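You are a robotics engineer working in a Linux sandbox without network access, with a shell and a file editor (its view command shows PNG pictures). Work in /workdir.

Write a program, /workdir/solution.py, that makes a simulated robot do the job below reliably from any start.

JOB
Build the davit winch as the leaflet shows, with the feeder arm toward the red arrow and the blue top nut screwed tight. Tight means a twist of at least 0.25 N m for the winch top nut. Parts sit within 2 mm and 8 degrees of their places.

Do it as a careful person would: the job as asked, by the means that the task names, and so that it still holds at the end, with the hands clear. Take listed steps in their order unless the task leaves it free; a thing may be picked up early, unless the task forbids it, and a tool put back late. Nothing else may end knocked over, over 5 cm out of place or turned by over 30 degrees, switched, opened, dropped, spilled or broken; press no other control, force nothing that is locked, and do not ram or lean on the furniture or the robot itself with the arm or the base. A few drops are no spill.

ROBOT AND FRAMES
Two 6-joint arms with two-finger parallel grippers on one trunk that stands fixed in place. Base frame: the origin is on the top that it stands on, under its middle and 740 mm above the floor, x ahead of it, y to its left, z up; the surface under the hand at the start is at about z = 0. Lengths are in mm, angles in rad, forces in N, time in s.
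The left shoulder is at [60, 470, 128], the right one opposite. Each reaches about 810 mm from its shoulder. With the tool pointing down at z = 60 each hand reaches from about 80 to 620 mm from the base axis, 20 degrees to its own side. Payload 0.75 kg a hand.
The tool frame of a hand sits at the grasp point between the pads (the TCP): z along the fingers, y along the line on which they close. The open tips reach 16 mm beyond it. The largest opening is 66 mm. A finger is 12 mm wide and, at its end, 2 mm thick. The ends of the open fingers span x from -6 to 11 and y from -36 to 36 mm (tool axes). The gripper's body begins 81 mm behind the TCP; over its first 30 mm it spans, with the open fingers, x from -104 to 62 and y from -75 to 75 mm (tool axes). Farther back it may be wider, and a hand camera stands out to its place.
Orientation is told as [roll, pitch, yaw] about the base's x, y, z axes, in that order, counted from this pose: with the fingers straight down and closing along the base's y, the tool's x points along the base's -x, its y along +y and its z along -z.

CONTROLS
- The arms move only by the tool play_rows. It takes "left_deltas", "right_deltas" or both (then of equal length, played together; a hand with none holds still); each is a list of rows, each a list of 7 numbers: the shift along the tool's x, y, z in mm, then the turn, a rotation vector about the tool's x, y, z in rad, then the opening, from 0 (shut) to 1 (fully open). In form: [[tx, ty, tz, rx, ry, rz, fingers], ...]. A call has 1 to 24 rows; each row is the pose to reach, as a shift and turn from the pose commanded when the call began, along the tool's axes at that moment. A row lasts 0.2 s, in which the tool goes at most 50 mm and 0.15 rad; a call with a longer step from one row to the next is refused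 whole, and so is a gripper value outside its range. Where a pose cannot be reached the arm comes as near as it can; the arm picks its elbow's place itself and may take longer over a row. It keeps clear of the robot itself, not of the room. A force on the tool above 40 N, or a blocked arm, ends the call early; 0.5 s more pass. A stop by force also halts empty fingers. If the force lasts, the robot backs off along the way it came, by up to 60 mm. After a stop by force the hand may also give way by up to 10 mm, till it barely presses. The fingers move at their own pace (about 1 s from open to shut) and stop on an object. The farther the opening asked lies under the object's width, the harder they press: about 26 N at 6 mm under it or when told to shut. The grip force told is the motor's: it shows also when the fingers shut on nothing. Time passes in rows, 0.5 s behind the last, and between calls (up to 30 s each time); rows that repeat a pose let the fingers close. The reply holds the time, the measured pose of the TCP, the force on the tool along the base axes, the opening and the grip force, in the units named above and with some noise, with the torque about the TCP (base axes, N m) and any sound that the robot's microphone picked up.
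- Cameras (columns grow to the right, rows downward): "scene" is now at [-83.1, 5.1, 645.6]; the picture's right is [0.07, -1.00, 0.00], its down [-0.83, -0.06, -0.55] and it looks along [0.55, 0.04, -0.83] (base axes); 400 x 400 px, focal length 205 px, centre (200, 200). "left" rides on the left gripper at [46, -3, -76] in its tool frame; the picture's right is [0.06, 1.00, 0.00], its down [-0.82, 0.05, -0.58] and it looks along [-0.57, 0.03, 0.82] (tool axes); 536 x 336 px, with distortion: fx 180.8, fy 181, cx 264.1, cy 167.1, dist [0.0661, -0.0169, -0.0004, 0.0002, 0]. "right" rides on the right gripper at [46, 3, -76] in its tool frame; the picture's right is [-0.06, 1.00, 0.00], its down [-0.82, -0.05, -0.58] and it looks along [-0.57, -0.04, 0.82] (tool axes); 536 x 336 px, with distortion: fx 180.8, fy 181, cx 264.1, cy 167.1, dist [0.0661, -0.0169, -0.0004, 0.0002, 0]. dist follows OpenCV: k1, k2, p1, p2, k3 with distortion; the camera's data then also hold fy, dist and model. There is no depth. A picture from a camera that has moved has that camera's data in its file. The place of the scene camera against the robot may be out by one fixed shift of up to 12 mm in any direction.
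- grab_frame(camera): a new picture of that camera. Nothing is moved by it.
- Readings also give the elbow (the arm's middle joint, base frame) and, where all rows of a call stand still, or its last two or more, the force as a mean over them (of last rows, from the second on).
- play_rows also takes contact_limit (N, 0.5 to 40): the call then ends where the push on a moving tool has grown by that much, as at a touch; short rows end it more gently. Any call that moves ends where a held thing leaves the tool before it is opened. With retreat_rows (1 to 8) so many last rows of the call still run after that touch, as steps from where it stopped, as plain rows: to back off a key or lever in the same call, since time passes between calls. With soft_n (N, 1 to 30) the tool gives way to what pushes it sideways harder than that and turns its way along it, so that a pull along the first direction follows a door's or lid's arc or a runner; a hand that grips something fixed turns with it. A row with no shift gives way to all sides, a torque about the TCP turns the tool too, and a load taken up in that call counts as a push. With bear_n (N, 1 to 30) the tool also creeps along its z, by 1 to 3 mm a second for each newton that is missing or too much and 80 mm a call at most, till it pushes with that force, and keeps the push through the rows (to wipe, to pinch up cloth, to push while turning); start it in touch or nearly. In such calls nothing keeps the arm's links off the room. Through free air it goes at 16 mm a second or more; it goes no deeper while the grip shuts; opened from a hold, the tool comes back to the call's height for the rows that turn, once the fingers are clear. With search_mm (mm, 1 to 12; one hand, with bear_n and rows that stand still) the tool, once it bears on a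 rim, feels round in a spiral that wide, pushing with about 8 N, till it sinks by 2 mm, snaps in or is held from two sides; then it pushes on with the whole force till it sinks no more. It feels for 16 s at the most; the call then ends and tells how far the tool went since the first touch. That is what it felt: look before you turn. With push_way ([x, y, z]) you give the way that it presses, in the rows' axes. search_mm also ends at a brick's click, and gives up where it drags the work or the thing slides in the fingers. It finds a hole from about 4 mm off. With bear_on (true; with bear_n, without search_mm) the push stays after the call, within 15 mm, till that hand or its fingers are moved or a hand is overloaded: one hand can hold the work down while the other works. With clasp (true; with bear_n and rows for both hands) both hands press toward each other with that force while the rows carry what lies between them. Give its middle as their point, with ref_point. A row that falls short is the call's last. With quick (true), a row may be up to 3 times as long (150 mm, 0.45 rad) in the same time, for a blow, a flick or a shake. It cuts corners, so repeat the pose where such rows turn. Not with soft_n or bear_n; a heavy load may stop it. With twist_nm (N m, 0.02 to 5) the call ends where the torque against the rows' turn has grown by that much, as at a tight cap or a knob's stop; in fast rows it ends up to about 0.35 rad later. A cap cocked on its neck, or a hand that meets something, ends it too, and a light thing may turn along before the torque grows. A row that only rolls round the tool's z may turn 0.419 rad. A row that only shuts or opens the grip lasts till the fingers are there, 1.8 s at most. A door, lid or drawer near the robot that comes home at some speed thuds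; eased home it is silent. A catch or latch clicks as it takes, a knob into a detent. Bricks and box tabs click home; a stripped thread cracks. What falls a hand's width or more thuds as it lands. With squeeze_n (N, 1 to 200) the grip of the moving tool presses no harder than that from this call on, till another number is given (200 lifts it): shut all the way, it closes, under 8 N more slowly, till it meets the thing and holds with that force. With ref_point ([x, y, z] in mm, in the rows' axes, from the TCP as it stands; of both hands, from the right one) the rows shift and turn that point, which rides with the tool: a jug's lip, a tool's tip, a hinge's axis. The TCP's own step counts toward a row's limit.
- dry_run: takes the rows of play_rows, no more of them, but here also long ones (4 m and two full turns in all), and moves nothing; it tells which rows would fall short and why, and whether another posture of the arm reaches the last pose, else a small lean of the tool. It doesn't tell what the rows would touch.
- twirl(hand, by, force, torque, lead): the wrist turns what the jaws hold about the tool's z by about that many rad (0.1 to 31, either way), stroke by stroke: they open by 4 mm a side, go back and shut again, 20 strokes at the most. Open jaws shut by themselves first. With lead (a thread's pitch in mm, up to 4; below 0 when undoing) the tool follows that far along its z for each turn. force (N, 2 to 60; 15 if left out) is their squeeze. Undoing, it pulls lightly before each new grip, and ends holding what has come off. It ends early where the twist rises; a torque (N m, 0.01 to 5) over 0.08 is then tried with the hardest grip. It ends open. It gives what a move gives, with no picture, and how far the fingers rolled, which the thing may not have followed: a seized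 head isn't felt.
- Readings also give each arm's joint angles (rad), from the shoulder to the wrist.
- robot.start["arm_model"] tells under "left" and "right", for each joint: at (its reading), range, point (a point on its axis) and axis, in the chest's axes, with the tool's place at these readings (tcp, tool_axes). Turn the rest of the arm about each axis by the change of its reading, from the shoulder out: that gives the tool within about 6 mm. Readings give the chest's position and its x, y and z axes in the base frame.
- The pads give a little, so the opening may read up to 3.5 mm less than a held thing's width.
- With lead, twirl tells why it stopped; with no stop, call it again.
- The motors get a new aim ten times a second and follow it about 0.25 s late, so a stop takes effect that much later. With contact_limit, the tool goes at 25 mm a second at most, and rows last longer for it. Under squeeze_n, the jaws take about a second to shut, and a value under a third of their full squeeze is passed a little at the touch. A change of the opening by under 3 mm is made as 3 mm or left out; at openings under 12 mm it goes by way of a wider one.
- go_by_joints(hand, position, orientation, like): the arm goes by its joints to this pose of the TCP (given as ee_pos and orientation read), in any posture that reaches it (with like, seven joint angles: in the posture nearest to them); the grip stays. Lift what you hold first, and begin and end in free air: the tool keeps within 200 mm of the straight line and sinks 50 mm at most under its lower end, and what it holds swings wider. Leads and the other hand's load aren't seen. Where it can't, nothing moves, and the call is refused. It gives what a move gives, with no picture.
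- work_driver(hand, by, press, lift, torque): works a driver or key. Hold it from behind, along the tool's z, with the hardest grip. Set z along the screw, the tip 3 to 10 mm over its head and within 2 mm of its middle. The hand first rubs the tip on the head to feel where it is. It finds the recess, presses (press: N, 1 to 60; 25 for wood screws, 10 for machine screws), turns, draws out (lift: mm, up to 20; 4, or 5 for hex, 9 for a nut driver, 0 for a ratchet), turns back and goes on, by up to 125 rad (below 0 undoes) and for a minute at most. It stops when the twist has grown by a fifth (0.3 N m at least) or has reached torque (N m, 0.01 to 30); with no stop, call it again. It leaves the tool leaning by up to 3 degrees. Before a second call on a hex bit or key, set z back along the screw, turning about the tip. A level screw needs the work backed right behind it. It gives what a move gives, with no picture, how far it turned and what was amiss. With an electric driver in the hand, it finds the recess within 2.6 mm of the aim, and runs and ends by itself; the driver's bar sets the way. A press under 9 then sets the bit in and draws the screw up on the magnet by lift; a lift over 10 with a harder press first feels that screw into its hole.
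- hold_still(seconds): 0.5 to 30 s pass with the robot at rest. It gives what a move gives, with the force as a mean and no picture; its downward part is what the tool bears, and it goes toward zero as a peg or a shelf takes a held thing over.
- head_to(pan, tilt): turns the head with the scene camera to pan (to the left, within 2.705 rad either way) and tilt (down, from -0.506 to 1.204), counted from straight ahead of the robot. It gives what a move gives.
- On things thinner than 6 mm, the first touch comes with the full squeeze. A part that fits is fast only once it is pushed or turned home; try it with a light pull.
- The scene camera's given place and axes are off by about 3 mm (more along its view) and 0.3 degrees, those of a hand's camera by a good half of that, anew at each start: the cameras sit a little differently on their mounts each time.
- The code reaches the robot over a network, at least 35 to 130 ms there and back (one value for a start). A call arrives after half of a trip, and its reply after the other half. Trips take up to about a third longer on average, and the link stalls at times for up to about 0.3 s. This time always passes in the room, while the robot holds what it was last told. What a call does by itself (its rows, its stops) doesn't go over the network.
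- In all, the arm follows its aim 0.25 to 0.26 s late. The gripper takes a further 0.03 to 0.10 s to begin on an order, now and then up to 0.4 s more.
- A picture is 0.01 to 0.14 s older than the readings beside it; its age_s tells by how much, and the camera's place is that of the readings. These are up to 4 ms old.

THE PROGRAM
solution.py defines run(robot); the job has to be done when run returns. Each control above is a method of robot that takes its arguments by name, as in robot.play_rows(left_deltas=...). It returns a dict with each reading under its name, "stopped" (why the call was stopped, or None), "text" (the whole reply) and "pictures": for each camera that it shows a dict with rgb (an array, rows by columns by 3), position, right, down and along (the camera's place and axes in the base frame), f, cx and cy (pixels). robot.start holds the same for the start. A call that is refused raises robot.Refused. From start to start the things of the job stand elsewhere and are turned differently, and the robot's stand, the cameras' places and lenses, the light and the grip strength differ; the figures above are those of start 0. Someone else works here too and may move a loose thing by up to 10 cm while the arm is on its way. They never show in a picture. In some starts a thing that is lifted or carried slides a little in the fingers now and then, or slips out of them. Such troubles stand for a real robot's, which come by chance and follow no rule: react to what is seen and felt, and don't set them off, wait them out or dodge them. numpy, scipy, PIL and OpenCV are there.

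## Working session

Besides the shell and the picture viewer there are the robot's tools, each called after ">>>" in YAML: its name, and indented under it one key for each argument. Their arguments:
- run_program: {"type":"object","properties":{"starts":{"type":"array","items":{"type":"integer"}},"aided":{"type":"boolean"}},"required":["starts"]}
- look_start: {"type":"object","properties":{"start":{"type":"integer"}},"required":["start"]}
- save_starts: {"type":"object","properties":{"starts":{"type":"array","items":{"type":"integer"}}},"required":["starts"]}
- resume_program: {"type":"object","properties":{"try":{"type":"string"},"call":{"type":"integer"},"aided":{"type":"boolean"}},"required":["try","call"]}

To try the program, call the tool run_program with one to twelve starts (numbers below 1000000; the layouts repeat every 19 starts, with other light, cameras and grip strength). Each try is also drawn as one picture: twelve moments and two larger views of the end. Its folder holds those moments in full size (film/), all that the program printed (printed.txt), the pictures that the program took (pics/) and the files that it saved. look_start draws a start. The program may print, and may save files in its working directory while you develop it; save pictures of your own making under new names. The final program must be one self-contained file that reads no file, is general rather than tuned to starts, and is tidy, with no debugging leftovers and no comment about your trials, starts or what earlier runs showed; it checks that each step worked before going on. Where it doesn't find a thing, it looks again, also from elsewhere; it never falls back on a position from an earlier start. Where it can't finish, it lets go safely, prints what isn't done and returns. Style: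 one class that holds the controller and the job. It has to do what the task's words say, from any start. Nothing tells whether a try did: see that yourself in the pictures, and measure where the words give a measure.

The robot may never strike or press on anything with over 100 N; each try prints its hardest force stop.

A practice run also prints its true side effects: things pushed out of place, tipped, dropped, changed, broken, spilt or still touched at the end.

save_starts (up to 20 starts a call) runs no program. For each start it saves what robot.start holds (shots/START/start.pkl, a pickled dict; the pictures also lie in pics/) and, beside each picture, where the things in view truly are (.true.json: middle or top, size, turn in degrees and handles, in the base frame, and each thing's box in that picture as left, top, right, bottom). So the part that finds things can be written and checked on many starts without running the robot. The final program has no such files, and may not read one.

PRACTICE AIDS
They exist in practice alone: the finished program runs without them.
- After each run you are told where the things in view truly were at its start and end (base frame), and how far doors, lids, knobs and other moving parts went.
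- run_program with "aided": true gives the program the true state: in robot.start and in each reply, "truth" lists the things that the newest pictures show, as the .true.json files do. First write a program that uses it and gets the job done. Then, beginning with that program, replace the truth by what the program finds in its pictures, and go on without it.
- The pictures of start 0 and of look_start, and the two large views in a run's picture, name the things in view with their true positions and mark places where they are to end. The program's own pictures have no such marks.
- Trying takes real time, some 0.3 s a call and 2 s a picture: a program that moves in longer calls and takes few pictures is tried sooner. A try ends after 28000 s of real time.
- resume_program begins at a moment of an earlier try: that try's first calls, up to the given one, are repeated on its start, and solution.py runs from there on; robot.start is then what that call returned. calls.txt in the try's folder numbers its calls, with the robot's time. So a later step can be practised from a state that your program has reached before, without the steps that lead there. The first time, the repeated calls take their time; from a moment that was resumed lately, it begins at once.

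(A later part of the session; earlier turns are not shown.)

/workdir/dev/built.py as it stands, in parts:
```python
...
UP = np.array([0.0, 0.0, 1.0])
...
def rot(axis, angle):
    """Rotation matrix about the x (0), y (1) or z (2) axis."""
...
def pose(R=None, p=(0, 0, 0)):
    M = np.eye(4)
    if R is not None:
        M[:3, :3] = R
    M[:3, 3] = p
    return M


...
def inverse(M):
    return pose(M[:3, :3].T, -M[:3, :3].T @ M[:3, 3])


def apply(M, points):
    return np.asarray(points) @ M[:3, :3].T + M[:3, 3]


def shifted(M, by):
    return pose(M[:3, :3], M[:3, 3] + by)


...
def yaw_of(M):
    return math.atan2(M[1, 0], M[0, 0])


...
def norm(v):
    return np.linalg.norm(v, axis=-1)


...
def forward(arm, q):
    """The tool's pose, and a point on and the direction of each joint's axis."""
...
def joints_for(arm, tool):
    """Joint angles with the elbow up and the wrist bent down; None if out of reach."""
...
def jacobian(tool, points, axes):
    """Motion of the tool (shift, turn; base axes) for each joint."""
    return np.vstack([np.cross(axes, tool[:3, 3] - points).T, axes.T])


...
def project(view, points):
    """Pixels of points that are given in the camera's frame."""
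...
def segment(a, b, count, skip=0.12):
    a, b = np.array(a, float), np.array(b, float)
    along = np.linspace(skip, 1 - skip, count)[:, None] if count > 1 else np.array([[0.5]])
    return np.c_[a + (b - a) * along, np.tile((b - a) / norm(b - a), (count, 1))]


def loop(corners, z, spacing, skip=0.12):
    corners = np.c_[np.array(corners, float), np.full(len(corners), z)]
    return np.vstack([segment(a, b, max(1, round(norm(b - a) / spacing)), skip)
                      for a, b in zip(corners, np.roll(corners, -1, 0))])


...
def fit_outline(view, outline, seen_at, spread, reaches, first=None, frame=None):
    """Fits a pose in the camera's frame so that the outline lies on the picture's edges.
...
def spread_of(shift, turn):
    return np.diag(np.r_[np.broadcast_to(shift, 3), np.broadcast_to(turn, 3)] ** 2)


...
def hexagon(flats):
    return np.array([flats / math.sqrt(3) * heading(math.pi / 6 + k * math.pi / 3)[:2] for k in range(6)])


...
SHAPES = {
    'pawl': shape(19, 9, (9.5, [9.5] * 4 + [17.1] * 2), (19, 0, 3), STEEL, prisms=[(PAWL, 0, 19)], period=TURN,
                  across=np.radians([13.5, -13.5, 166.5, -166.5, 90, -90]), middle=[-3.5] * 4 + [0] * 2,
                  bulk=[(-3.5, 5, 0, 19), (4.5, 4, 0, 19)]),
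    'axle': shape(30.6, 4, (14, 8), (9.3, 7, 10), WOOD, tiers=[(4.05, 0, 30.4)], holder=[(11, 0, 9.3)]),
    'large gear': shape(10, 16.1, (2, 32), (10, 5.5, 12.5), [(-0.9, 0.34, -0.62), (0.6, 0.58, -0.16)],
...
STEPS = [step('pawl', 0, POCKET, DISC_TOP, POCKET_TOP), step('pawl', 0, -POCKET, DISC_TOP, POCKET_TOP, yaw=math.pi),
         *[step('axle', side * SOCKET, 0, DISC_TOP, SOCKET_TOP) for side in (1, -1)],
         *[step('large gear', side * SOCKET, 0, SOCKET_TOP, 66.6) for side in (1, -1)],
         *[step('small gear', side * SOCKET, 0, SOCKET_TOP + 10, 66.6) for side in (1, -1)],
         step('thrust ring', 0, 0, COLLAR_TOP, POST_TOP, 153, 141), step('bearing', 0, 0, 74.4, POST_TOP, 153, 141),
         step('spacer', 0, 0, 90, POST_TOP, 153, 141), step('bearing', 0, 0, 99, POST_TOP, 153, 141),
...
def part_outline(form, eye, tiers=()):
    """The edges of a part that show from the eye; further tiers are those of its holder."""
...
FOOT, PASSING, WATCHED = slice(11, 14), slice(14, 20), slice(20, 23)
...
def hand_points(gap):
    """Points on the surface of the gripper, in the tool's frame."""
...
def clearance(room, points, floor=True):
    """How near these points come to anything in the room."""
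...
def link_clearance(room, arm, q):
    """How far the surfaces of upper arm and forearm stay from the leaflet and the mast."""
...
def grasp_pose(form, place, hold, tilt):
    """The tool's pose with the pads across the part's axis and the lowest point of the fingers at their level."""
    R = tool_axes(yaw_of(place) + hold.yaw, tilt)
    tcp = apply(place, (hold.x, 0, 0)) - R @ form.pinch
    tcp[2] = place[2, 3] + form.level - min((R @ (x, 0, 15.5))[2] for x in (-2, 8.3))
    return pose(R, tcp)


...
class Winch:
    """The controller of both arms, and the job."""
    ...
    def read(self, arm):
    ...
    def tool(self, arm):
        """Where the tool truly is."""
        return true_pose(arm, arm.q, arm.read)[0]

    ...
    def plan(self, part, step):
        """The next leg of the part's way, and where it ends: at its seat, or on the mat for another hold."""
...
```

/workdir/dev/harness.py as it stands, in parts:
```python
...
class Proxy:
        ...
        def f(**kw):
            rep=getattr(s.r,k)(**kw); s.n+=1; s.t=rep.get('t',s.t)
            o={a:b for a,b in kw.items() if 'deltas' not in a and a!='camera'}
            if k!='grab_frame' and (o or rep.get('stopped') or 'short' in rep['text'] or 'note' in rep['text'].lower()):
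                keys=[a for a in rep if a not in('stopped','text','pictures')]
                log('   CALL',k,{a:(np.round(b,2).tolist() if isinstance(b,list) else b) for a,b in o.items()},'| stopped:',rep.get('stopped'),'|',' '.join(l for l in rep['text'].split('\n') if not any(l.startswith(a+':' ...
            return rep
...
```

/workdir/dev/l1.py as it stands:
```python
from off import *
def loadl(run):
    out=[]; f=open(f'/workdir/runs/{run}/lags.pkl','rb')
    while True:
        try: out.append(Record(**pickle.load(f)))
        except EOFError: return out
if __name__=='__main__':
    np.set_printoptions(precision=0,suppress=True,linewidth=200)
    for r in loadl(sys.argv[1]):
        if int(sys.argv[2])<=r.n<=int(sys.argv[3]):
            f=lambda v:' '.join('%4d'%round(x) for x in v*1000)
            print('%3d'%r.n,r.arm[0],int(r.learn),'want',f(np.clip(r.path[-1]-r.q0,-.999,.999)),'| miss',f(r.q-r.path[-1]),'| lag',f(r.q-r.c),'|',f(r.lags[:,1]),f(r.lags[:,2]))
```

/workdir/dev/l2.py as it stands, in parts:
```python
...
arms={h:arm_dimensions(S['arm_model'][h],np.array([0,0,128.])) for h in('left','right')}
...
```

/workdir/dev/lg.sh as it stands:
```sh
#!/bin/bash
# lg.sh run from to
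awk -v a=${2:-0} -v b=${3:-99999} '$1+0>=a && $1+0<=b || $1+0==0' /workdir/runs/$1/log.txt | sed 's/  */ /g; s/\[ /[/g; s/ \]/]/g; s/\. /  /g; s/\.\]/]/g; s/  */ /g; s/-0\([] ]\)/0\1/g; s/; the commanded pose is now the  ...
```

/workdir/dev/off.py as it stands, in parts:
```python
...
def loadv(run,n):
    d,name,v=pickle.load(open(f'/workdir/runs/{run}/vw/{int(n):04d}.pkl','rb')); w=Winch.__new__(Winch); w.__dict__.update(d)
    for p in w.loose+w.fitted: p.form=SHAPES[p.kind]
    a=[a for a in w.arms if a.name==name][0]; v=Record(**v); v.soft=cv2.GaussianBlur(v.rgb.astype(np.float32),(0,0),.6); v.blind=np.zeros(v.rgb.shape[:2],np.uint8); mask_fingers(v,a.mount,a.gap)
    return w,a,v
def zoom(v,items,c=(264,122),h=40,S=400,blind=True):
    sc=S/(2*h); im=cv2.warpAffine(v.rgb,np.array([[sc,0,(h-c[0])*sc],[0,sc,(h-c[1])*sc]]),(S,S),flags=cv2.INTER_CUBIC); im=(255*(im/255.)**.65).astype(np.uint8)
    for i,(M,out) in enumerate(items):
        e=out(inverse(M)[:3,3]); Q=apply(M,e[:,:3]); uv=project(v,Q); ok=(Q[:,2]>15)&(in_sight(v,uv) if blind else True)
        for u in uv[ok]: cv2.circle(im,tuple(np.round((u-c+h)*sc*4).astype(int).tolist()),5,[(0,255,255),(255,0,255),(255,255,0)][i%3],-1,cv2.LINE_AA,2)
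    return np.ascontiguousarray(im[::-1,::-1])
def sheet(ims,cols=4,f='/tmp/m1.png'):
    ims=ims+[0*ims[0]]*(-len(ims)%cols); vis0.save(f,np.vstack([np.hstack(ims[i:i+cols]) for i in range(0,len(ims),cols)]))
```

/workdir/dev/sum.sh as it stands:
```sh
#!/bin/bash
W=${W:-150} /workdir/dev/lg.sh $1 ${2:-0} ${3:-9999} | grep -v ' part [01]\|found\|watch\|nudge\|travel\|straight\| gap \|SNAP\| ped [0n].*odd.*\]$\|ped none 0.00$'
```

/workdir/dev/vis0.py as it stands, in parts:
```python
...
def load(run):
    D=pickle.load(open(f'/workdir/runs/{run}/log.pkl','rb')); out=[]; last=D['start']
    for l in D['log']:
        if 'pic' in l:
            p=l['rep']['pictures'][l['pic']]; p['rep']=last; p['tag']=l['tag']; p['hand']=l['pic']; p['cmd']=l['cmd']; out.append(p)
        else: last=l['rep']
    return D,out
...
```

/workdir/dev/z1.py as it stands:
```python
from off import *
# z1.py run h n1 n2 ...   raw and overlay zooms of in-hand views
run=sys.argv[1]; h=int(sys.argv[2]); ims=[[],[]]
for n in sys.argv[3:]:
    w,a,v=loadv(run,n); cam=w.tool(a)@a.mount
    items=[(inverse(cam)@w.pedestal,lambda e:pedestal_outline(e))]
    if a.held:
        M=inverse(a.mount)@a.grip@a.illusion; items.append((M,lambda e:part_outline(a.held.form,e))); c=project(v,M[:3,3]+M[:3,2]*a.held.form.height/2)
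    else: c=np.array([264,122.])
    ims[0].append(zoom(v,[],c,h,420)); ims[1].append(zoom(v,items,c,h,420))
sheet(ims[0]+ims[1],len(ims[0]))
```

```bash
cd /workdir/dev; cat > l3.py <<'E'
from l2 import *
np.set_printoptions(precision=2,suppress=True,linewidth=200)
R=[];C=[]
for run in [d.split('/')[-1] for d in sorted(glob.glob('/workdir/runs/014*'))]:
    Ls=loadl(run)
    for a,b in zip(Ls,Ls[1:]):
        if a.arm!=b.arm or not(a.learn and b.learn and a.ok and b.ok) or b.n-a.n!=2 or len(b.path)>1: continue
        da=a.path[-1]-(a.path[-2] if len(a.path)>1 else a.q0); db=b.path[-1]-b.q0
        if (da[1:3]*db[1:3]<0).any(): continue
        d=((b.q-b.c)-(a.q-a.c))*1000
        if abs(d).max()>30: continue
        A=arms[b.arm]; t,p,ax=forward(A,b.q); x=jacobian(t,p,ax)@d/1000; Rz=rot(2,b.q[0]).T
        R.append(d); C.append(np.r_[Rz@x[:3],Rz@x[3:]*1000])
R=np.array(R);C=np.array(C); print(len(R),R.std(0)); print(np.corrcoef(R.T)); print(C.std(0)); print(np.corrcoef(C.T))
E
python3 l3.py; ./sum.sh 014_start8 120 | cut -c1-100
```

```text
163 [2.97 3.88 4.98 5.43 5.11 6.96]
[[ 1.    0.08  0.2  -0.11  0.04  0.22]
 [ 0.08  1.   -0.41  0.14  0.25 -0.03]
 [ 0.2  -0.41  1.   -0.07 -0.62  0.11]
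 [-0.11  0.14 -0.07  1.    0.   -0.71]
 [ 0.04  0.25 -0.62  0.    1.   -0.04]
 [ 0.22 -0.03  0.11 -0.71 -0.04  1.  ]]
[1.   1.27 1.79 3.74 5.15 5.44]
[[ 1.   -0.31  0.48 -0.05 -0.67 -0.11]
 [-0.31  1.   -0.25  0.5   0.26  0.51]
 [ 0.48 -0.25  1.   -0.15 -0.72 -0.04]
 [-0.05  0.5  -0.15  1.    0.12  0.2 ]
 [-0.67  0.26 -0.72  0.12  1.    0.09]
 [-0.11  0.51 -0.04  0.2   0.09  1.  ]]
 124 213 lower 171.0 -> 172.3 [-1.2 1.1] [0.5 0.5 -0.4] F [8 -9 2]
 126 215 lower 166.5 -> 168.3 [-0.2 1.7] [0.7 0.3 -0.2] F [3 -5 -2]
 128 217 lower 163.0 -> 162.7 [0.6 0.6] [0.5 0.1 0] F [10 -14 4]
 130 219 lower 156.0 -> 155.3 [0.3 -0.3] [0.3 0.2 0] F [12 -15 3]
 132 221 lower 148.0 -> 148.8 [0.2 -0.4] [0 0 0.1] F [7 -9 2]
 134 223 lower 146.5 -> 147.4 [-0.4 -0.6] [-0.1 0.1 0.4] F [9 -10 3]
 136 224 lower 143.0 -> 141.9 [-0.3 -0.3] [0 0.2 0] F [11 -14 4]
 138 227 lower 136.0 -> 135.5 [-0.2 0.1] [0 0.3 -0.1] F [11 -12 2]
 140 229 lower 105.0 -> 106.6 [-0.5 -0.3] [0 0.3 0.1] F [1 -1 3]
 142 231 lower 96.5 -> 99.6 [-0.4 -0.2] [-0.2 0.2 -0.2] F [-1 -1 2]
 147 235 PLAN drum left cost 0.0 tilt 10.0 yaw -30.0 -55.1 to [356 79 36] 1.6s
 161 256 lower 171.0 -> 168.8 [0.1 -0.5] [0.3 0.3 -0.4] F [13 -17 3]
 163 257 lower 166.5 -> 165.3 [-0.1 1.2] [0.6 0.2 -0.1] F [14 -16 3]
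 165 259 lower 163.0 -> 161.6 [-0.8 1.3] [0.4 0.1 0.3] F [13 -15 2]
 167 261 lower 156.0 -> 158.0 [-0.5 1.1] [0.4 0.1 0] F [11 -14 2]
 169 263 lower 90.0 -> 91.6 [-1.7 -3.8] [-0.6 0.1 -0.2] F [11 -14 -2]
 171 265 lower 85.5 -> 88.3 [1.2 0] [0 -0.6 0.2] F [9 -12 -2]
 173 267 lower 82.0 -> 81.3 [-0.2 0.5] [0.1 -0.4 0.2] F [10 -12 -2]
 175 269 lower 75.0 -> 75.4 [-0.2 0.6] [0 -0.5 0.1] F [10 -12 -3]
 177 272 lower 42.0 -> 39.2 [-1.2 -1.4] [-0.4 0.4 0.2] F [0 3 0]
 179 273 lower 33.5 -> 37.0 [0.3 -1.6] [0.1 0.1 -0.7] F [-5 6 9]
 180 275 lower 30.0 -> 34.6 [1.6 -1.6] [0.1 -0.5 -0.8] F [-2 3 11]
 185 279 PLAN jaw left cost 1.3 tilt 28.0 yaw -40.0 -55.1 to [356 79 115] 1.0s
 201 300 lower 171.0 -> 172.3 [-0.6 0.7] [0.4 -0.3 0.3] F [0 1 4]
 203 302 lower 166.5 -> 168.7 [-1.2 -1.7] [-0.3 0.1 0.4] F [1 -1 4]
 205 304 lower 163.0 -> 163.5 [-1.9 -0.7] [-0.2 0.2 0] F [1 -1 4]
 207 306 lower 156.0 -> 157.7 [0.1 1.5] [0.1 -0.2 -0.3] F [0 -1 4]
 209 308 lower 155.0 -> 157.0 [0.2 1.6] [0.2 -0.2 -0.2] F [-1 1 5]
 211 309 lower 148.0 -> 150.2 [-0.4 0.4] [0 -0.5 0.2] F [1 -1 4]
 213 311 lower 146.5 -> 147.9 [-0.2 0.5] [0.1 -0.4 0.2] F [0 1 4]
 215 313 lower 143.0 -> 145.2 [0.7 0] [0.1 -0.4 0.2] F [1 0 3]
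 217 315 lower 136.0 -> 138.5 [-0.2 -0.7] [-0.4 -0.2 0.4] F [0 0 4]
 219 317 lower 121.0 -> 122.4 [-0.7 -0.5] [-0.3 0.1 0] F [1 0 3]
 221 319 lower 112.5 -> 115.8 [0.2 -1.1] [-0.1 -0.1 -0.6] F [1 -1 9]
 226 323 PLAN jaw left cost 2.1 tilt 36.0 yaw -30.0 -65.1 to [356 79 128] 0.7s
 240 343 lower 171.0 -> 173.3 [0.4 -1.3] [-0.3 -0.8 -0.3] F [0 0 4]
 242 345 lower 166.5 -> 166.3 [-0.8 0] [0 0 -0.1] F [0 0 2]
 244 346 lower 163.0 -> 164.4 [-0.6 0.2] [0.2 0.3 -0.1] F [-1 1 3]
 246 348 lower 156.0 -> 155.4 [1.1 0.9] [0.3 -0.3 0.3] F [-1 1 0]
 248 350 lower 148.0 -> 152.8 [0.8 1.6] [-0.1 -0.7 0.3] F [-3 5 2]
 250 371  {'bear_n': 5,  'search_mm': 3} | stopped: None | 
 251 372  {'contact_limit': 0.5} |  2 (left hand): the force on the tool changed by as much as was a
 251 372 FELT [-1.2 -3.1 -23.5] level 128.8 F [1.4, 0.8, -1.4]
 253 374 lower 126.0 -> 131.9 [1.2 -0.8] [-0.4 -1.1 0.1] F [7 -9 -1]
 254 376 lower 122.5 -> 129.4 [1.3 -0.7] [-0.3 -0.9 0.3] F [-2 2 7]
 255 377 lower 118.5 -> 129.1 [1.4 -0.6] [-0.4 -0.8 0.4] F [-5 5 10]
 260 382 END wall 1826
```

```bash
cd /workdir/dev; ls ../runs/014_start4/vw | tail -5; W=250 ./lg.sh 014_start4 194 202; python3 z1.py 014_start4 90 196 198 201; ls /workdir/*.png /workdir/pics | head
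```

```text
0191.pkl
0193.pkl
0196.pkl
0198.pkl
0201.pkl
 194 355 lower 156.5 -> 158.1 [0.1 1.3] [-0.8 -0.1 0.3] F [7 -9 6]
 196 356 watch ['0.77/40', '0.79/41'] dgrip [0 0 0] [0 0 0] off [0.1 0.7 -1.1] [-1 0 0.3] | ped 0.91/170 odd 0.9 d [-0.2 0.1 -0.1]
 197 390 CALL twirl {'hand': 'left', 'by': 25, 'force': 15, 'torque': 0.4, 'lead': 2} | stopped: the force on the tool changed by as much as was asked | stopped: the force on the tool changed by as much as was asked; the commanded pose is now the mea
 199 392 gap 46 -> 46.0 0.1
 200 394 straight z 243.0 miss [1.8 -1.1 -5.7] [0.2 0 0.3] F [-2.8, 4.9, -1.3]
 201 394 PUT top nut ('0.84', array([-0.5, 0.7, 0])) ped 0.94/142 odd 1.4 d [-0.1 -0.6 0.2]
 201 394 SNAP 18
 201 394 END wall 1514
/workdir/pics:ls: cannot access '/workdir/*.png': No such file or directory
```

View /tmp/m1.png

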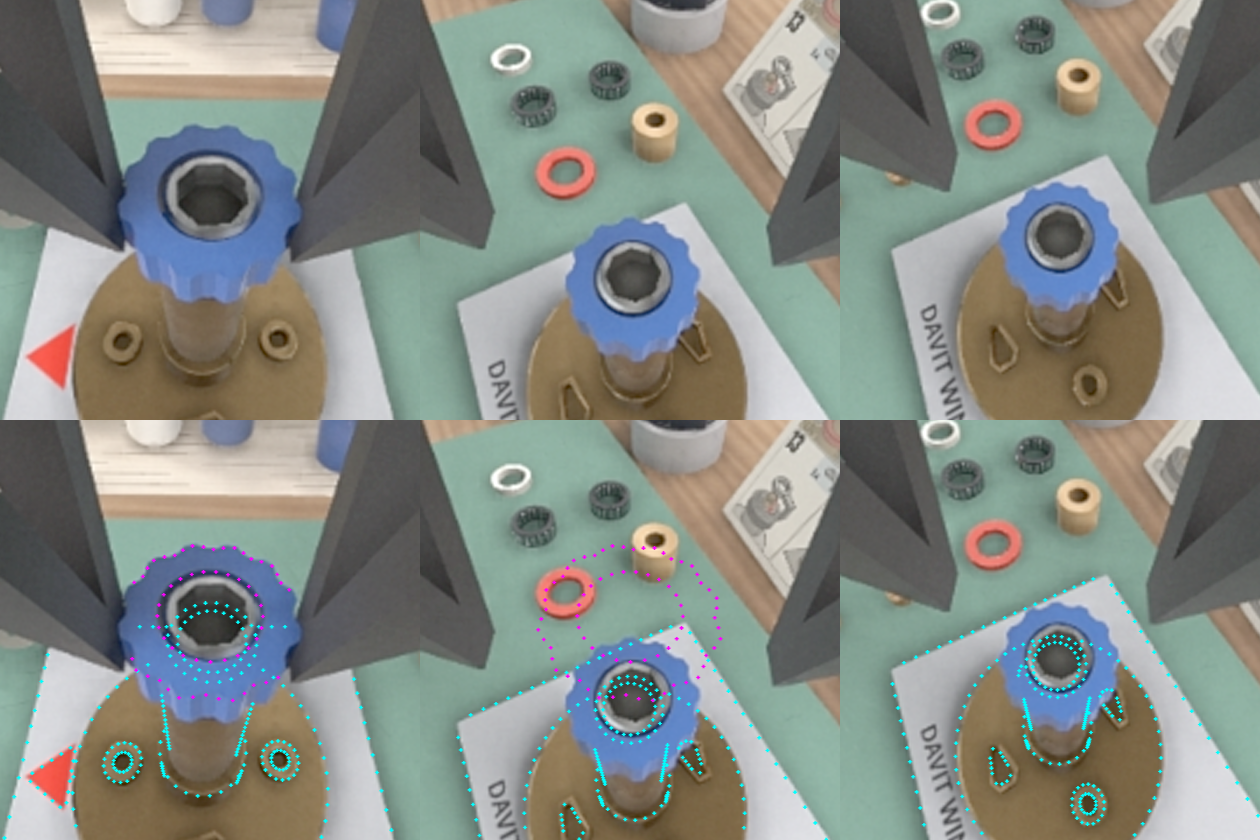

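```bash
cd /workdir/dev; grep -h twirl ../runs/014_start4/log.txt; tail -8 ../runs/014_start4/calls.txt; cat ../runs/014_start4/printed.txt | tail; python3 - <<'E'
from off import *
for n in (196,198,201):
    w,a,v=loadv('014_start4',n); print(n,a.read[:3,3],a.q,a.gap)
ims=[cv2.resize(loadv('014_start4',n)[2].rgb[::-1,::-1],None,fx=1.1,fy=1.1) for n in (107,113,126,140)]
sheet(ims,2)
E
```

```text
 197  390    CALL twirl {'hand': 'left', 'by': 25, 'force': 15, 'torque': 0.4, 'lead': 2} | stopped: the force on the tool changed by as much as was asked; the commanded pose is now the measured one | stopped: the force on the tool changed by as much as was asked; the commanded pose is now the measured one
194 354.9 s play_rows
195 355.7 s play_rows
196 355.9 s grab_frame
197 390.1 s twirl
198 390.4 s grab_frame
199 392.2 s play_rows
200 393.8 s play_rows
201 394.1 s grab_frame
109 249.9 FAIL 15 Setback('the part does not go in')
201 393.8 END wall 1514
196 [353.73  68.79 176.38] [-0.93  0.46  1.1  -0.02  1.53 -0.07] 38.2
198 [353.46  68.14 218.51] [-0.93  0.48  0.91 -0.03  1.69  1.92] 65.9
201 [355.07  67.   238.32] [-0.93  0.52  0.79 -0.02  1.78  1.91] 46.0Traceback (most recent call last):
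  File "<stdin>", line 4, in <module>
  File "/workdir/dev/off.py", line 26, in loadv
    d,name,v=pickle.load(open(f'/workdir/runs/{run}/vw/{int(n):04d}.pkl','rb')); w=Winch.__new__(Winch); w.__dict__.update(d)
                         ~~~~^^^^^^^^^^^^^^^^^^^^^^^^^^^^^^^^^^^^^^^^^^^^^^^^^
FileNotFoundError: [Errno 2] No such file or directory: '/workdir/runs/014_start4/vw/0140.pkl'
```

View /tmp/m1.png

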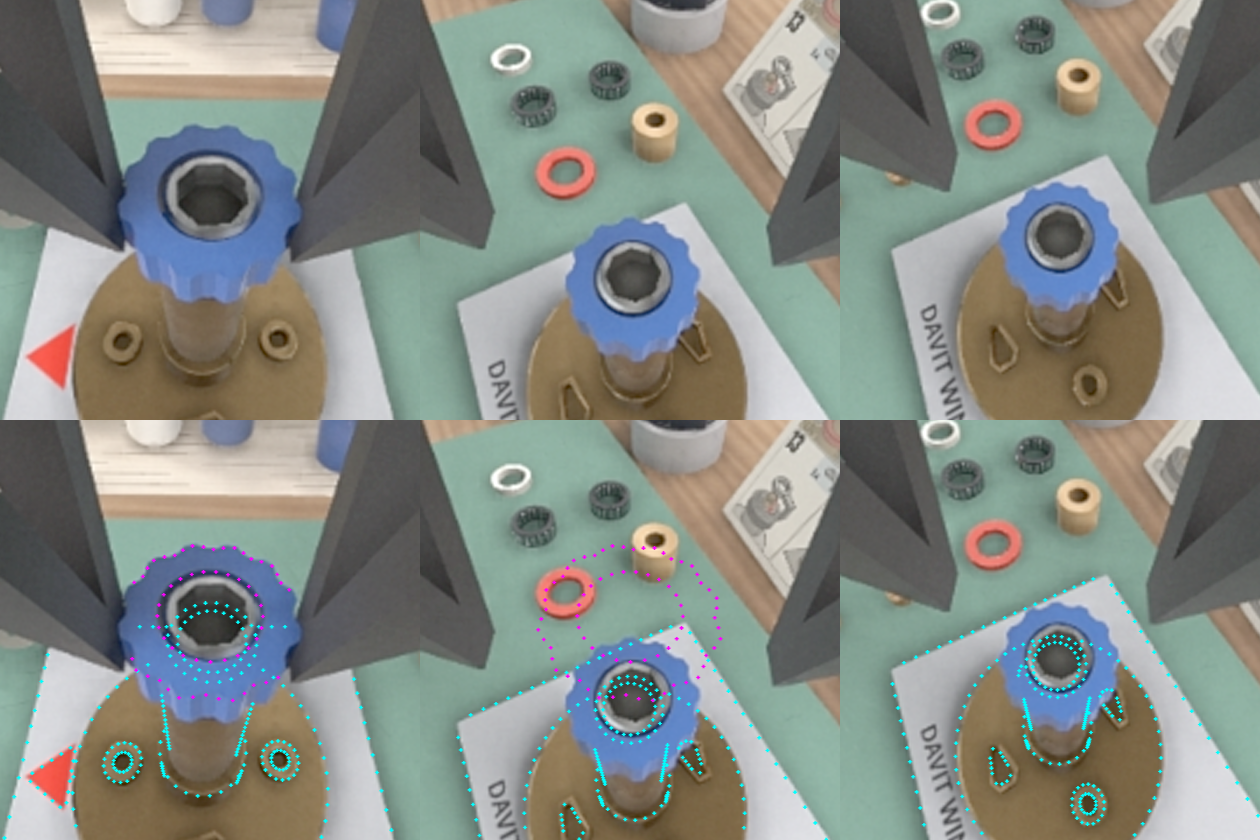

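```bash
cd /workdir/dev; W=200 ./lg.sh 014_start4 106 113; python3 - <<'E'
from off import *
ims=[cv2.resize(loadv('014_start4',n)[2].rgb[::-1,::-1],None,fx=.8,fy=.8) for n in (107,109,113)]
sheet(ims,3,'/tmp/m2.png')
E
```

```text
 106 248  {'contact_limit': 0.5} |  2 (left hand): the force on the tool changed by as much as was asked; the commanded pose now lies on the row's line, as far along as the tool got | 
 106 248 FELT [2.1 0.7 -2.5] level 150.8 F [-1.8, 3.2, -2.8]
 107 248 watch ['0.59/42', '0.71/50'] dgrip [0 0 0] [0 0 0] off [1.4 -1.6 9.1] [-1.3 0.8 -1.3] | ped 0.84/177 odd 0.6 d [-0.2 0 0]
 108 250 straight z 179.1 miss [2.1 1.6 1.9] [-0.2 -0.1 0.3] F [-5.6, 10.2, -5.0]
 109 250 watch ['0.62/50', '0.74/55'] dgrip [0 0 0] [0 0 0] off [2.3 -0.3 23.3] [-0.2 0.2 0.2] | ped 0.87/183 odd 0.3 d [-0.1 0 -0.1]
 109 250 FAIL 15 Setback('the part does not go in')
 110 252 gap 45.1 -> 45.2 0.1
 111 253 straight z 211.2 miss [-1.8 -0.5 3.3] [-0.4 -0.3 -0.3] F [1.2, -1.6, -5.3]
 111 253 SNAP 16
 111 253 PLAN spindle left cost 3.3 tilt 10.0 yaw -80.0 -55.4 to [362 68 76] 2.0s
 112 258 travel left [186 24 163] miss [1.3 1.3 4.7]
 113 258 part 0.85/122 odd 0.8 at [185.6 25] -0.0 moved [-0.2 0] arm [0 0 -0.1] | ped 0.88/184 odd 0.8 d [-0.4 -0.4 0.3]
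```

View /tmp/m2.png

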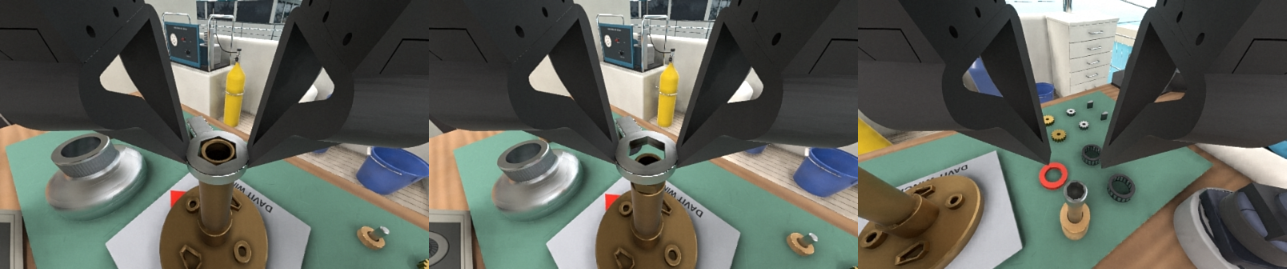

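```bash
cd /workdir/dev; cat > z4.py <<'E'
from off import *
def dbg(w,arm,start,goal,gap):
    room=w.room(); points=hand_points(gap)
    for name,end in(('start',start),('goal',goal)):
        for rise in range(0,200,30):
            T=shifted(end,rise*UP); q=joints_for(arm,shifted(T,-arm.errors[FOOT]))
            print(name,rise,q,None if q is None else (round(clearance(room,apply(T,points)),1),round(link_clearance(room,arm,q),1)))
w,a,v=loadv('014_start1',76); part=[p for p in w.loose if p.kind=='pawl'][0]
leg,goal,gates=w.plan(part,STEPS[1]); f=part.form
dbg(w,leg.arm,w.tool(a),shifted(grasp_pose(f,part.place,leg.hold,leg.tilt),(f.height-f.level+40)*UP),a.gap)
n,d=pickle.load(open('/workdir/runs/014_start0/st/11.pkl','rb')); w=Winch.__new__(Winch); w.__dict__.update(d)
part=[p for p in w.loose if p.kind=='bearing'][0]; leg,goal,gates=w.plan(part,STEPS[11]); f=part.form; a=leg.arm
dbg(w,a,w.tool(a),shifted(grasp_pose(f,part.place,leg.hold,leg.tilt),(f.height-f.level+40)*UP),a.gap)
E
python3 z4.py
```

```text
start 0 [ 1.45  0.14  2.01 -0.1   0.85  0.51] (np.float64(13.3), np.float64(73.8))
start 30 [ 1.45  0.09  1.96 -0.09  0.95  0.5 ] (np.float64(28.0), np.float64(73.8))
start 60 [ 1.45  0.05  1.91 -0.09  1.04  0.49] (np.float64(28.0), np.float64(73.8))
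start 90 [ 1.45  0.01  1.84 -0.08  1.14  0.48] (np.float64(28.0), np.float64(73.8))
start 120 [ 1.45 -0.01  1.77 -0.08  1.24  0.47] (np.float64(28.0), np.float64(73.8))
start 150 [ 1.45 -0.02  1.68 -0.08  1.34  0.46] (np.float64(28.0), np.float64(73.8))
start 180 [ 1.45 -0.03  1.59 -0.08  1.44  0.45] (np.float64(28.0), np.float64(73.8))
goal 0 [ 1.32  0.58  1.33  0.18  1.83 -2.85] (np.float64(25.5), np.float64(84.6))
goal 30 [ 1.32  0.55  1.28  0.18  1.91 -2.83] (np.float64(26.0), np.float64(84.6))
goal 60 [ 1.32  0.52  1.22  0.19  2.   -2.82] (np.float64(26.0), np.float64(84.6))
goal 90 [ 1.32  0.51  1.14  0.2   2.09 -2.8 ] (np.float64(26.0), np.float64(84.6))
goal 120 [ 1.32  0.5   1.05  0.21  2.18 -2.77] (np.float64(26.0), np.float64(84.6))
goal 150 [ 1.32  0.51  0.93  0.23  2.29 -2.74] (np.float64(26.0), np.float64(84.6))
goal 180 [ 1.32  0.54  0.78  0.26  2.4  -2.7 ] (np.float64(26.0), np.float64(84.6))
start 0 [ 0.01 -0.19  1.55 -0.02  1.59  0.01] (40.0, np.float64(133.9))
start 30 [ 0.01 -0.17  1.42 -0.02  1.69  0.01] (40.0, np.float64(133.6))
start 60 [ 0.01 -0.13  1.27 -0.02  1.8   0.01] (40.0, np.float64(133.3))
start 90 [ 0.01 -0.07  1.1  -0.02  1.92  0.01] (40.0, np.float64(132.7))
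start 120 [ 0.01  0.01  0.88 -0.02  2.06  0.  ] (40.0, np.float64(131.9))
start 150 [ 0.01  0.15  0.54 -0.02  2.25 -0.  ] (40.0, np.float64(130.5))
start 180 None None
goal 0 [-1.4   0.47  1.41 -0.07  1.1   0.37] (np.float64(6.1), np.float64(43.4))
goal 30 [-1.4   0.44  1.35 -0.06  1.19  0.36] (np.float64(6.1), np.float64(43.4))
goal 60 [-1.4   0.42  1.28 -0.06  1.28  0.36] (np.float64(6.1), np.float64(43.4))
goal 90 [-1.4   0.41  1.19 -0.06  1.37  0.35] (np.float64(6.1), np.float64(43.4))
goal 120 [-1.4   0.42  1.09 -0.06  1.47  0.34] (np.float64(6.1), np.float64(43.4))
goal 150 [-1.4   0.43  0.96 -0.06  1.58  0.34] (np.float64(6.1), np.float64(43.4))
goal 180 [-1.4   0.47  0.8  -0.06  1.71  0.33] (np.float64(6.1), np.float64(43.4))
```

```bash
cd /workdir/dev; W=130 ./lg.sh 014_start8 185 242 | grep 'part\|watch' | cut -c1-100 | head -30; cat > z5.py <<'E'
from off import *
ims=[]
for run,n in(('014_start8',191),('014_start8',200),('014_start8',232),('014_start8',239),('014_start0',221),('014_start0',185)):
    try: w,a,v=loadv(run,n)
    except Exception: w,a,v=loadv(run,n-1)
    v.camera=w.tool(a)@a.mount
    if a.held: M=inverse(a.mount)@a.grip@a.illusion
    else: p=min([p for p in w.loose if p.kind=='jaw'],key=lambda p:norm(p.place[:3,3]-w.tool(a)[:3,3])); M=inverse(v.camera)@p.place
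    c=project(v,M[:3,3]+6*M[:3,2]); ims.append(zoom(v,[(M,lambda e:part_outline(SHAPES['jaw'],e)[::2])],c,85,420))
sheet(ims,3)
E
python3 z5.py
```

```text
 187 283 part 0.72/121 odd 0.9 at [543.8 111.2] -0.0 moved [2 0.7] arm [-0.2 0 -0.5] | ped none 0.00
 189 285 part 0.79/142 odd 0.9 at [543.7 111.2] -0.0 moved [-0.1 -0.1] arm [-0.1 0.2 -0.5] | ped non
 191 287 part 0.68/117 odd 0.5 at [543.6 111.2] -0.0 moved [0 0] arm [-0.1 0 -0.2] | ped none 0.00
 193 289 part 0.71/120 odd 0.5 at [543.6 111.2] -0.0 moved [0 0] arm [0 -0.1 0] | ped none 0.00
 195 291 part 0.73/122 odd 0.9 at [543.6 111.2] -0.0 moved [0 0] arm [0 0 -0.1] | ped none 0.00
 198 295 watch ['0.68/98', '0.73/106'] dgrip [-0.9 0 -0.4] [0 -0.3 0] off [156.4 108.4 -8.8] [0.1 0.
 200 298 watch ['0.63/91', '0.68/98'] dgrip [0 0 0] [0 0 0] off [1 2.5 72.2] [0.2 -0.3 -0.1] | ped n
 202 300 watch ['0.67/97', '0.68/99'] dgrip [0 0 0] [0 0 0] off [-0.3 1.2 56.9] [0.3 -0.3 0.2] | ped
 204 302 watch ['0.63/91', '0.64/93'] dgrip [0 0 0] [0 0 0] off [-0.8 -1.5 53.4] [-0.4 0.2 0.3] | pe
 206 304 watch ['0.63/91', '0.71/103'] dgrip [0 0 0] [0 0 0] off [-1.6 -0.5 47.9] [-0.2 0.2 0] | ped
 208 306 watch ['0.63/91', '0.66/95'] dgrip [0 0 0] [0 0 0] off [0.5 1.7 42.3] [0.1 -0.2 -0.2] | ped
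 210 308 watch ['0.67/97', '0.67/98'] dgrip [0 0 0] [0 0 0] off [0.5 1.5 41.7] [0.1 -0.2 -0.2] | ped
 212 309 watch ['0.67/97', '0.73/106'] dgrip [0 0 0] [0 0 0] off [-0.1 0.6 34.9] [-0.1 -0.4 0.2] | p
 214 311 watch ['0.67/97', '0.68/99'] dgrip [0 0 0] [0 0 0] off [0.2 0.7 32.4] [0.1 -0.4 0.2] | ped 
 216 313 watch ['0.71/99', '0.71/101'] dgrip [0 0 0] [0 0 0] off [1.1 -0.1 29.7] [0.1 -0.4 0.2] | pe
 218 315 watch ['0.73/91', '0.74/93'] dgrip [0 0 0] [0 0 0] off [0.1 -0.7 23.1] [-0.4 -0.1 0.4] | pe
 220 317 watch ['0.72/79', '0.72/81'] dgrip [0 0 0] [0 0 0] off [-0.4 -0.5 6.8] [-0.3 0.1 0] | ped 0
 223 320 watch ['0.69/78', '0.72/82'] dgrip [0 0 0] [0 0 0] off [-0.4 -0.5 0.6] [-0.2 0.2 -0.5] | pe
 228 327 part 0.54/85 odd 1.3 at [618.6 185] 0.0 moved [2.2 -0.3] arm [0.3 -0.1 0.9] | ped none 0.00
 230 330 part 0.46/81 odd 0.9 at [618 184.9] 0.0 moved [-0.5 -0.1] arm [-0.2 0.1 -0.6] | ped none 0.
 232 331 part 0.51/88 odd 1.1 at [618.9 184.6] 0.0 moved [0.8 -0.3] arm [0.1 -0.1 0.5] | ped none 0.
 234 333 part 0.49/83 odd 0.7 at [619 185] 0.0 moved [0.1 0.3] arm [-0.1 0 -0.2] | ped none 0.00
 237 337 watch ['0.34/50', '0.51/75'] dgrip [0 0 0] [0 0 0] off [226.9 169.6 -96] [-0.2 0.2 15] | pe
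 239 341 watch ['0.19/28', '0.43/61'] dgrip [0 0 0] [0 0 0] off [-0.3 -1.8 59] [-0.7 -0.2 0.1] | ped
 241 343 watch ['0.18/27', '0.42/61'] dgrip [0 0 0] [0 0 0] off [0.8 -0.9 44.2] [-0.3 -0.7 -0.3] | p
```

View /tmp/m1.png

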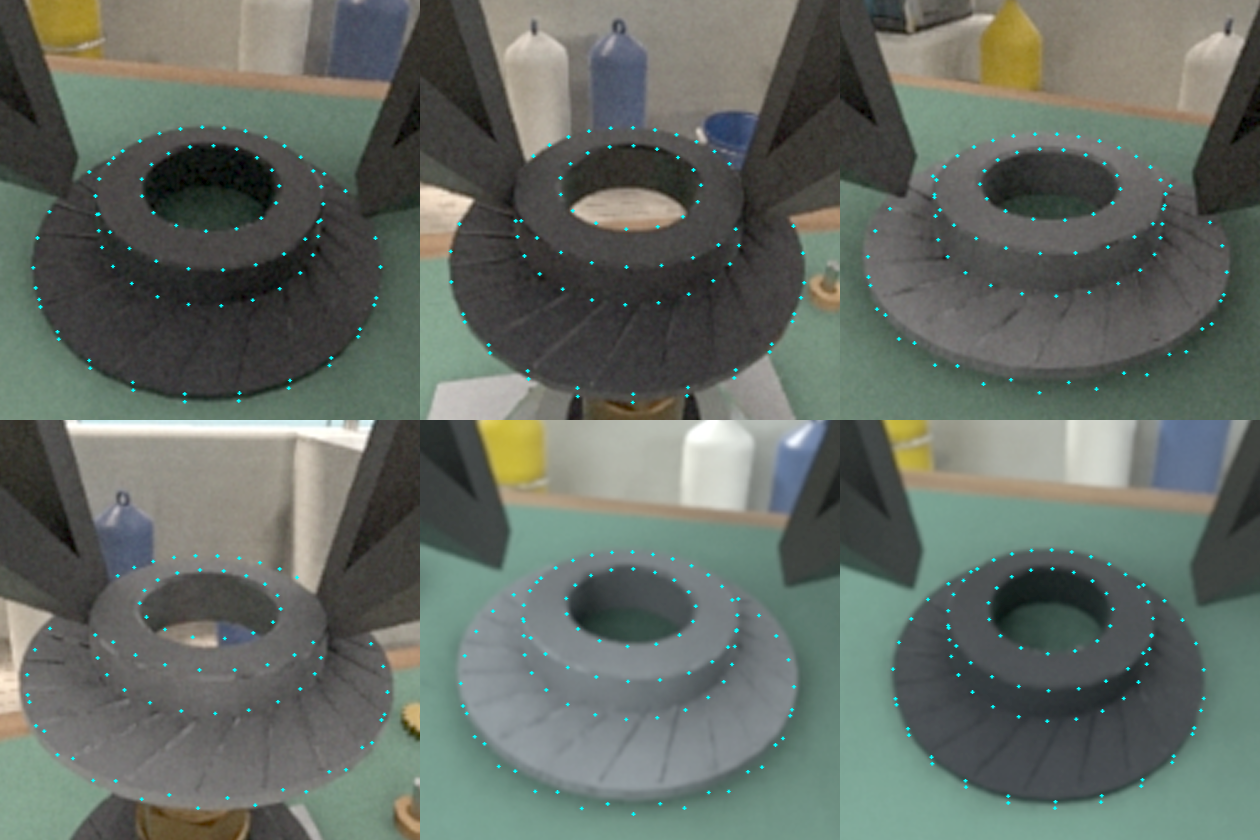

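```bash
cd /workdir/dev; cat > z6.py <<'E'
from off import *
import copy,itertools
def views(L,kind):
    out=[]
    for run,n in L:
        try: w,a,v=loadv(run,n)
        except Exception: continue
        v.camera=w.tool(a)@a.mount
        if a.held: M=inverse(a.mount)@a.grip@a.illusion
        else: p=min([p for p in w.loose if p.kind==kind],key=lambda p:norm(p.place[:3,3]-w.tool(a)[:3,3])); M=inverse(v.camera)@p.place
        out.append((v,M))
    return out
def score(V,form):
    return np.mean([fit_outline(v,lambda e:part_outline(form,e),M,spread_of(1.5,.015),(4,3,2,1.5)).support for v,M in V])
def tune(V,mk,x,steps=(.6,.3,.15)):
    x=np.array(x,float); best=score(V,mk(x)); print(x,best)
    for st in steps:
        for it in range(3):
            ch=0
            for i in range(len(x)):
                for s in(st,-st):
                    y=x.copy(); y[i]+=s; c=score(V,mk(y))
                    if c>best+.003: x,best,ch=y,c,1
            if not ch: break
    print(x,best)
if __name__=='__main__':
    def mk(x):
        f=copy.copy(SHAPES['jaw']); f.tiers=[(x[0],x[1],x[2]),(x[3],x[4],13.4)]; f.rims=[(x[5],13.4)]; return f
    tune(views([('014_start8',n) for n in(228,230,232,234,237,239,243)]+[('014_start0',219),('014_start0',221)],'jaw'),mk,[37,3,4.9,24,4.9,14.9])
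    tune(views([('014_start8',n) for n in(187,189,191,198,200)]+[('014_start0',n) for n in(182,184,186,191,193)],'jaw'),mk,[37,0,1.9,24,4.9,14.9])
E
python3 z6.py
```

```text
[37.   3.   4.9 24.   4.9 14.9] 0.5295860212289872
[37.6  3.   4.9 24.   4.6 14.9] 0.6489281791047116
[37.   0.   1.9 24.   4.9 14.9] 0.7019543262709449
[37.    0.15  1.9  24.    4.9  15.2 ] 0.7185902632356922
```

```bash
cd /workdir/dev; cat > z7.py <<'E'
from z6 import *
def mk(x):
    f=copy.copy(SHAPES['jaw']); f.tiers=[(x[0],x[1],x[2]),(x[3],x[4],13.4)]; f.rims=[(x[5],13.4)]; return f
V=views([('014_start8',n) for n in(228,230,232,234,237,239,243)]+[('014_start0',219),('014_start0',221)],'jaw')
for x in([37.6,3,4.9,24,4.6,14.9],[37.6,2.4,4.4,24,4.6,14.9],[38,3.6,5.5,24.2,5.3,15],[37.6,3.2,5.2,24,5.2,15]): tune(V,mk,x,(.4,.2))
f=mk([37.6,3,4.9,24,4.6,14.9]); ims=[]
for v,M in V[2::3]:
    r=fit_outline(v,lambda e:part_outline(f,e),M,spread_of(1.5,.015),(4,3,2,1.5)); c=project(v,M[:3,3]+6*M[:3,2]); ims.append(zoom(v,[(r.pose,lambda e:part_outline(f,e))],c,85,420))
sheet(ims,3)
E
python3 z7.py
```

```text
[37.6  3.   4.9 24.   4.6 14.9] 0.6489281791047116
[37.6  3.   4.9 24.   4.6 14.9] 0.6489281791047116
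[37.6  2.4  4.4 24.   4.6 14.9] 0.5856659385913638
[38.   2.6  4.8 24.4  4.6 14.7] 0.6643066429826788
[38.   3.6  5.5 24.2  5.3 15. ] 0.5359446615074047
[38.4  3.2  5.5 24.2  5.3 15. ] 0.5990485283216889
[37.6  3.2  5.2 24.   5.2 15. ] 0.5707226585176414
[38.   3.   5.  24.2  4.8 15. ] 0.639264591168081
```

View /tmp/m1.png

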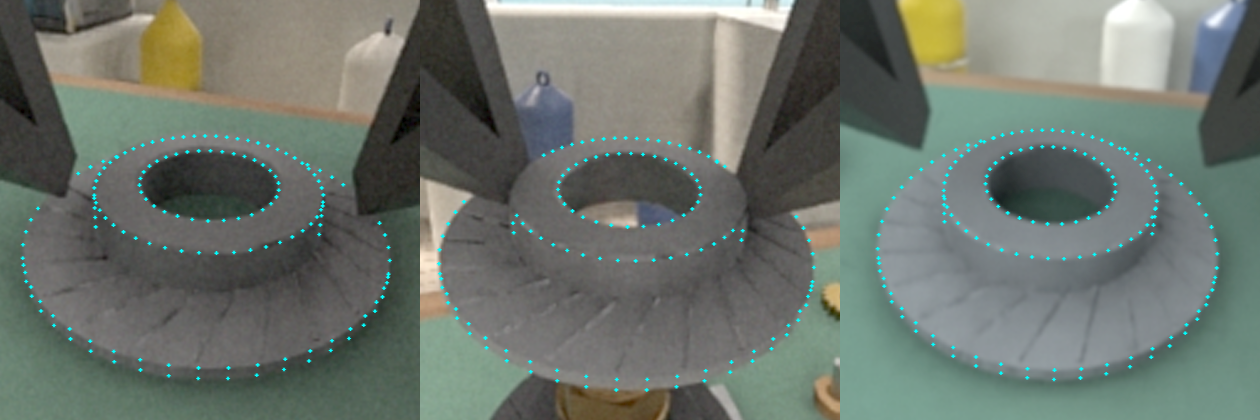

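```bash
cd /workdir/dev; cat > z8.py <<'E'
from off import *
import copy
f=SHAPES['feeder arm']
def out(e):
    E=part_outline(f,e); return E
def out2(e):
    g=copy.copy(f); g.prisms=[]
    hexa=hexagon(24.1); vert=[segment([*c,0],[*c,8.3],4,.15) for c in hexa if c@e[:2]<0]
    return np.vstack([part_outline(g,e),loop(hexa,8.3,2,.15),segment((21,7.4,8.3),(45.5,7.4,8.3),10),segment((21,-7.4,8.3),(45.5,-7.4,8.3),10),segment((45.5,7.4,8.3),(45.5,-7.4,8.3),6)])
ims=[]
for run,n in(('014_start4',60),('014_start4',64),('014_start4',68),('014_start4',75),('014_start4',109),('014_start14',42)):
    w,a,v=loadv(run,n); M=inverse(a.mount)@a.grip@a.illusion
    for o in(out,out2):
        R=[fit_outline(v,o,M@pose(rot(2,y)),spread_of(1.5,(.03,.03,.1)),(6,4,3,2,1.5)) for y in np.radians([-30,-15,0,15,30])]
        print(n,['%d/%.2f/%.0f'%(r.count,r.support,np.degrees(yaw_of(inverse(M)@r.pose))) for r in R])
    r=max(R,key=lambda r:r.count); ims.append(zoom(v,[(r.pose,out2)],project(v,M[:3,3]+10*M[:3,2]),65,420))
sheet(ims,3)
E
python3 z8.py
```

```text
60 ['63/0.64/-28', '64/0.74/-4', '61/0.71/-1', '59/0.69/-0', '49/0.65/34']
60 ['54/0.45/-31', '94/0.90/-2', '88/0.85/-1', '83/0.81/-1', '51/0.54/32']
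64 ['61/0.63/-28', '64/0.70/-10', '69/0.78/-3', '66/0.77/-0', '53/0.71/37']
64 ['60/0.50/-30', '78/0.72/-8', '91/0.86/-3', '86/0.83/-2', '54/0.58/33']
68 ['70/0.77/-25', '80/0.87/-22', '52/0.65/-1', '52/0.74/23', '64/0.91/33']
68 ['95/0.84/-24', '97/0.87/-23', '55/0.58/-1', '56/0.63/14', '79/0.90/35']
75 ['80/0.88/-25', '81/0.89/-25', '49/0.63/-4', '61/0.87/26', '65/0.94/34']
75 ['96/0.85/-25', '92/0.85/-22', '56/0.60/-4', '62/0.72/22', '75/0.87/36']
109 ['64/0.71/-30', '75/0.84/-23', '54/0.71/1', '46/0.68/17', '59/0.87/35']
109 ['90/0.80/-25', '97/0.88/-22', '58/0.62/1', '67/0.78/31', '73/0.86/36']
42 ['52/0.51/-28', '56/0.60/-10', '60/0.67/-1', '62/0.67/1', '46/0.57/36']
42 ['57/0.46/-29', '77/0.69/-5', '77/0.72/-0', '82/0.77/1', '49/0.51/29']
```

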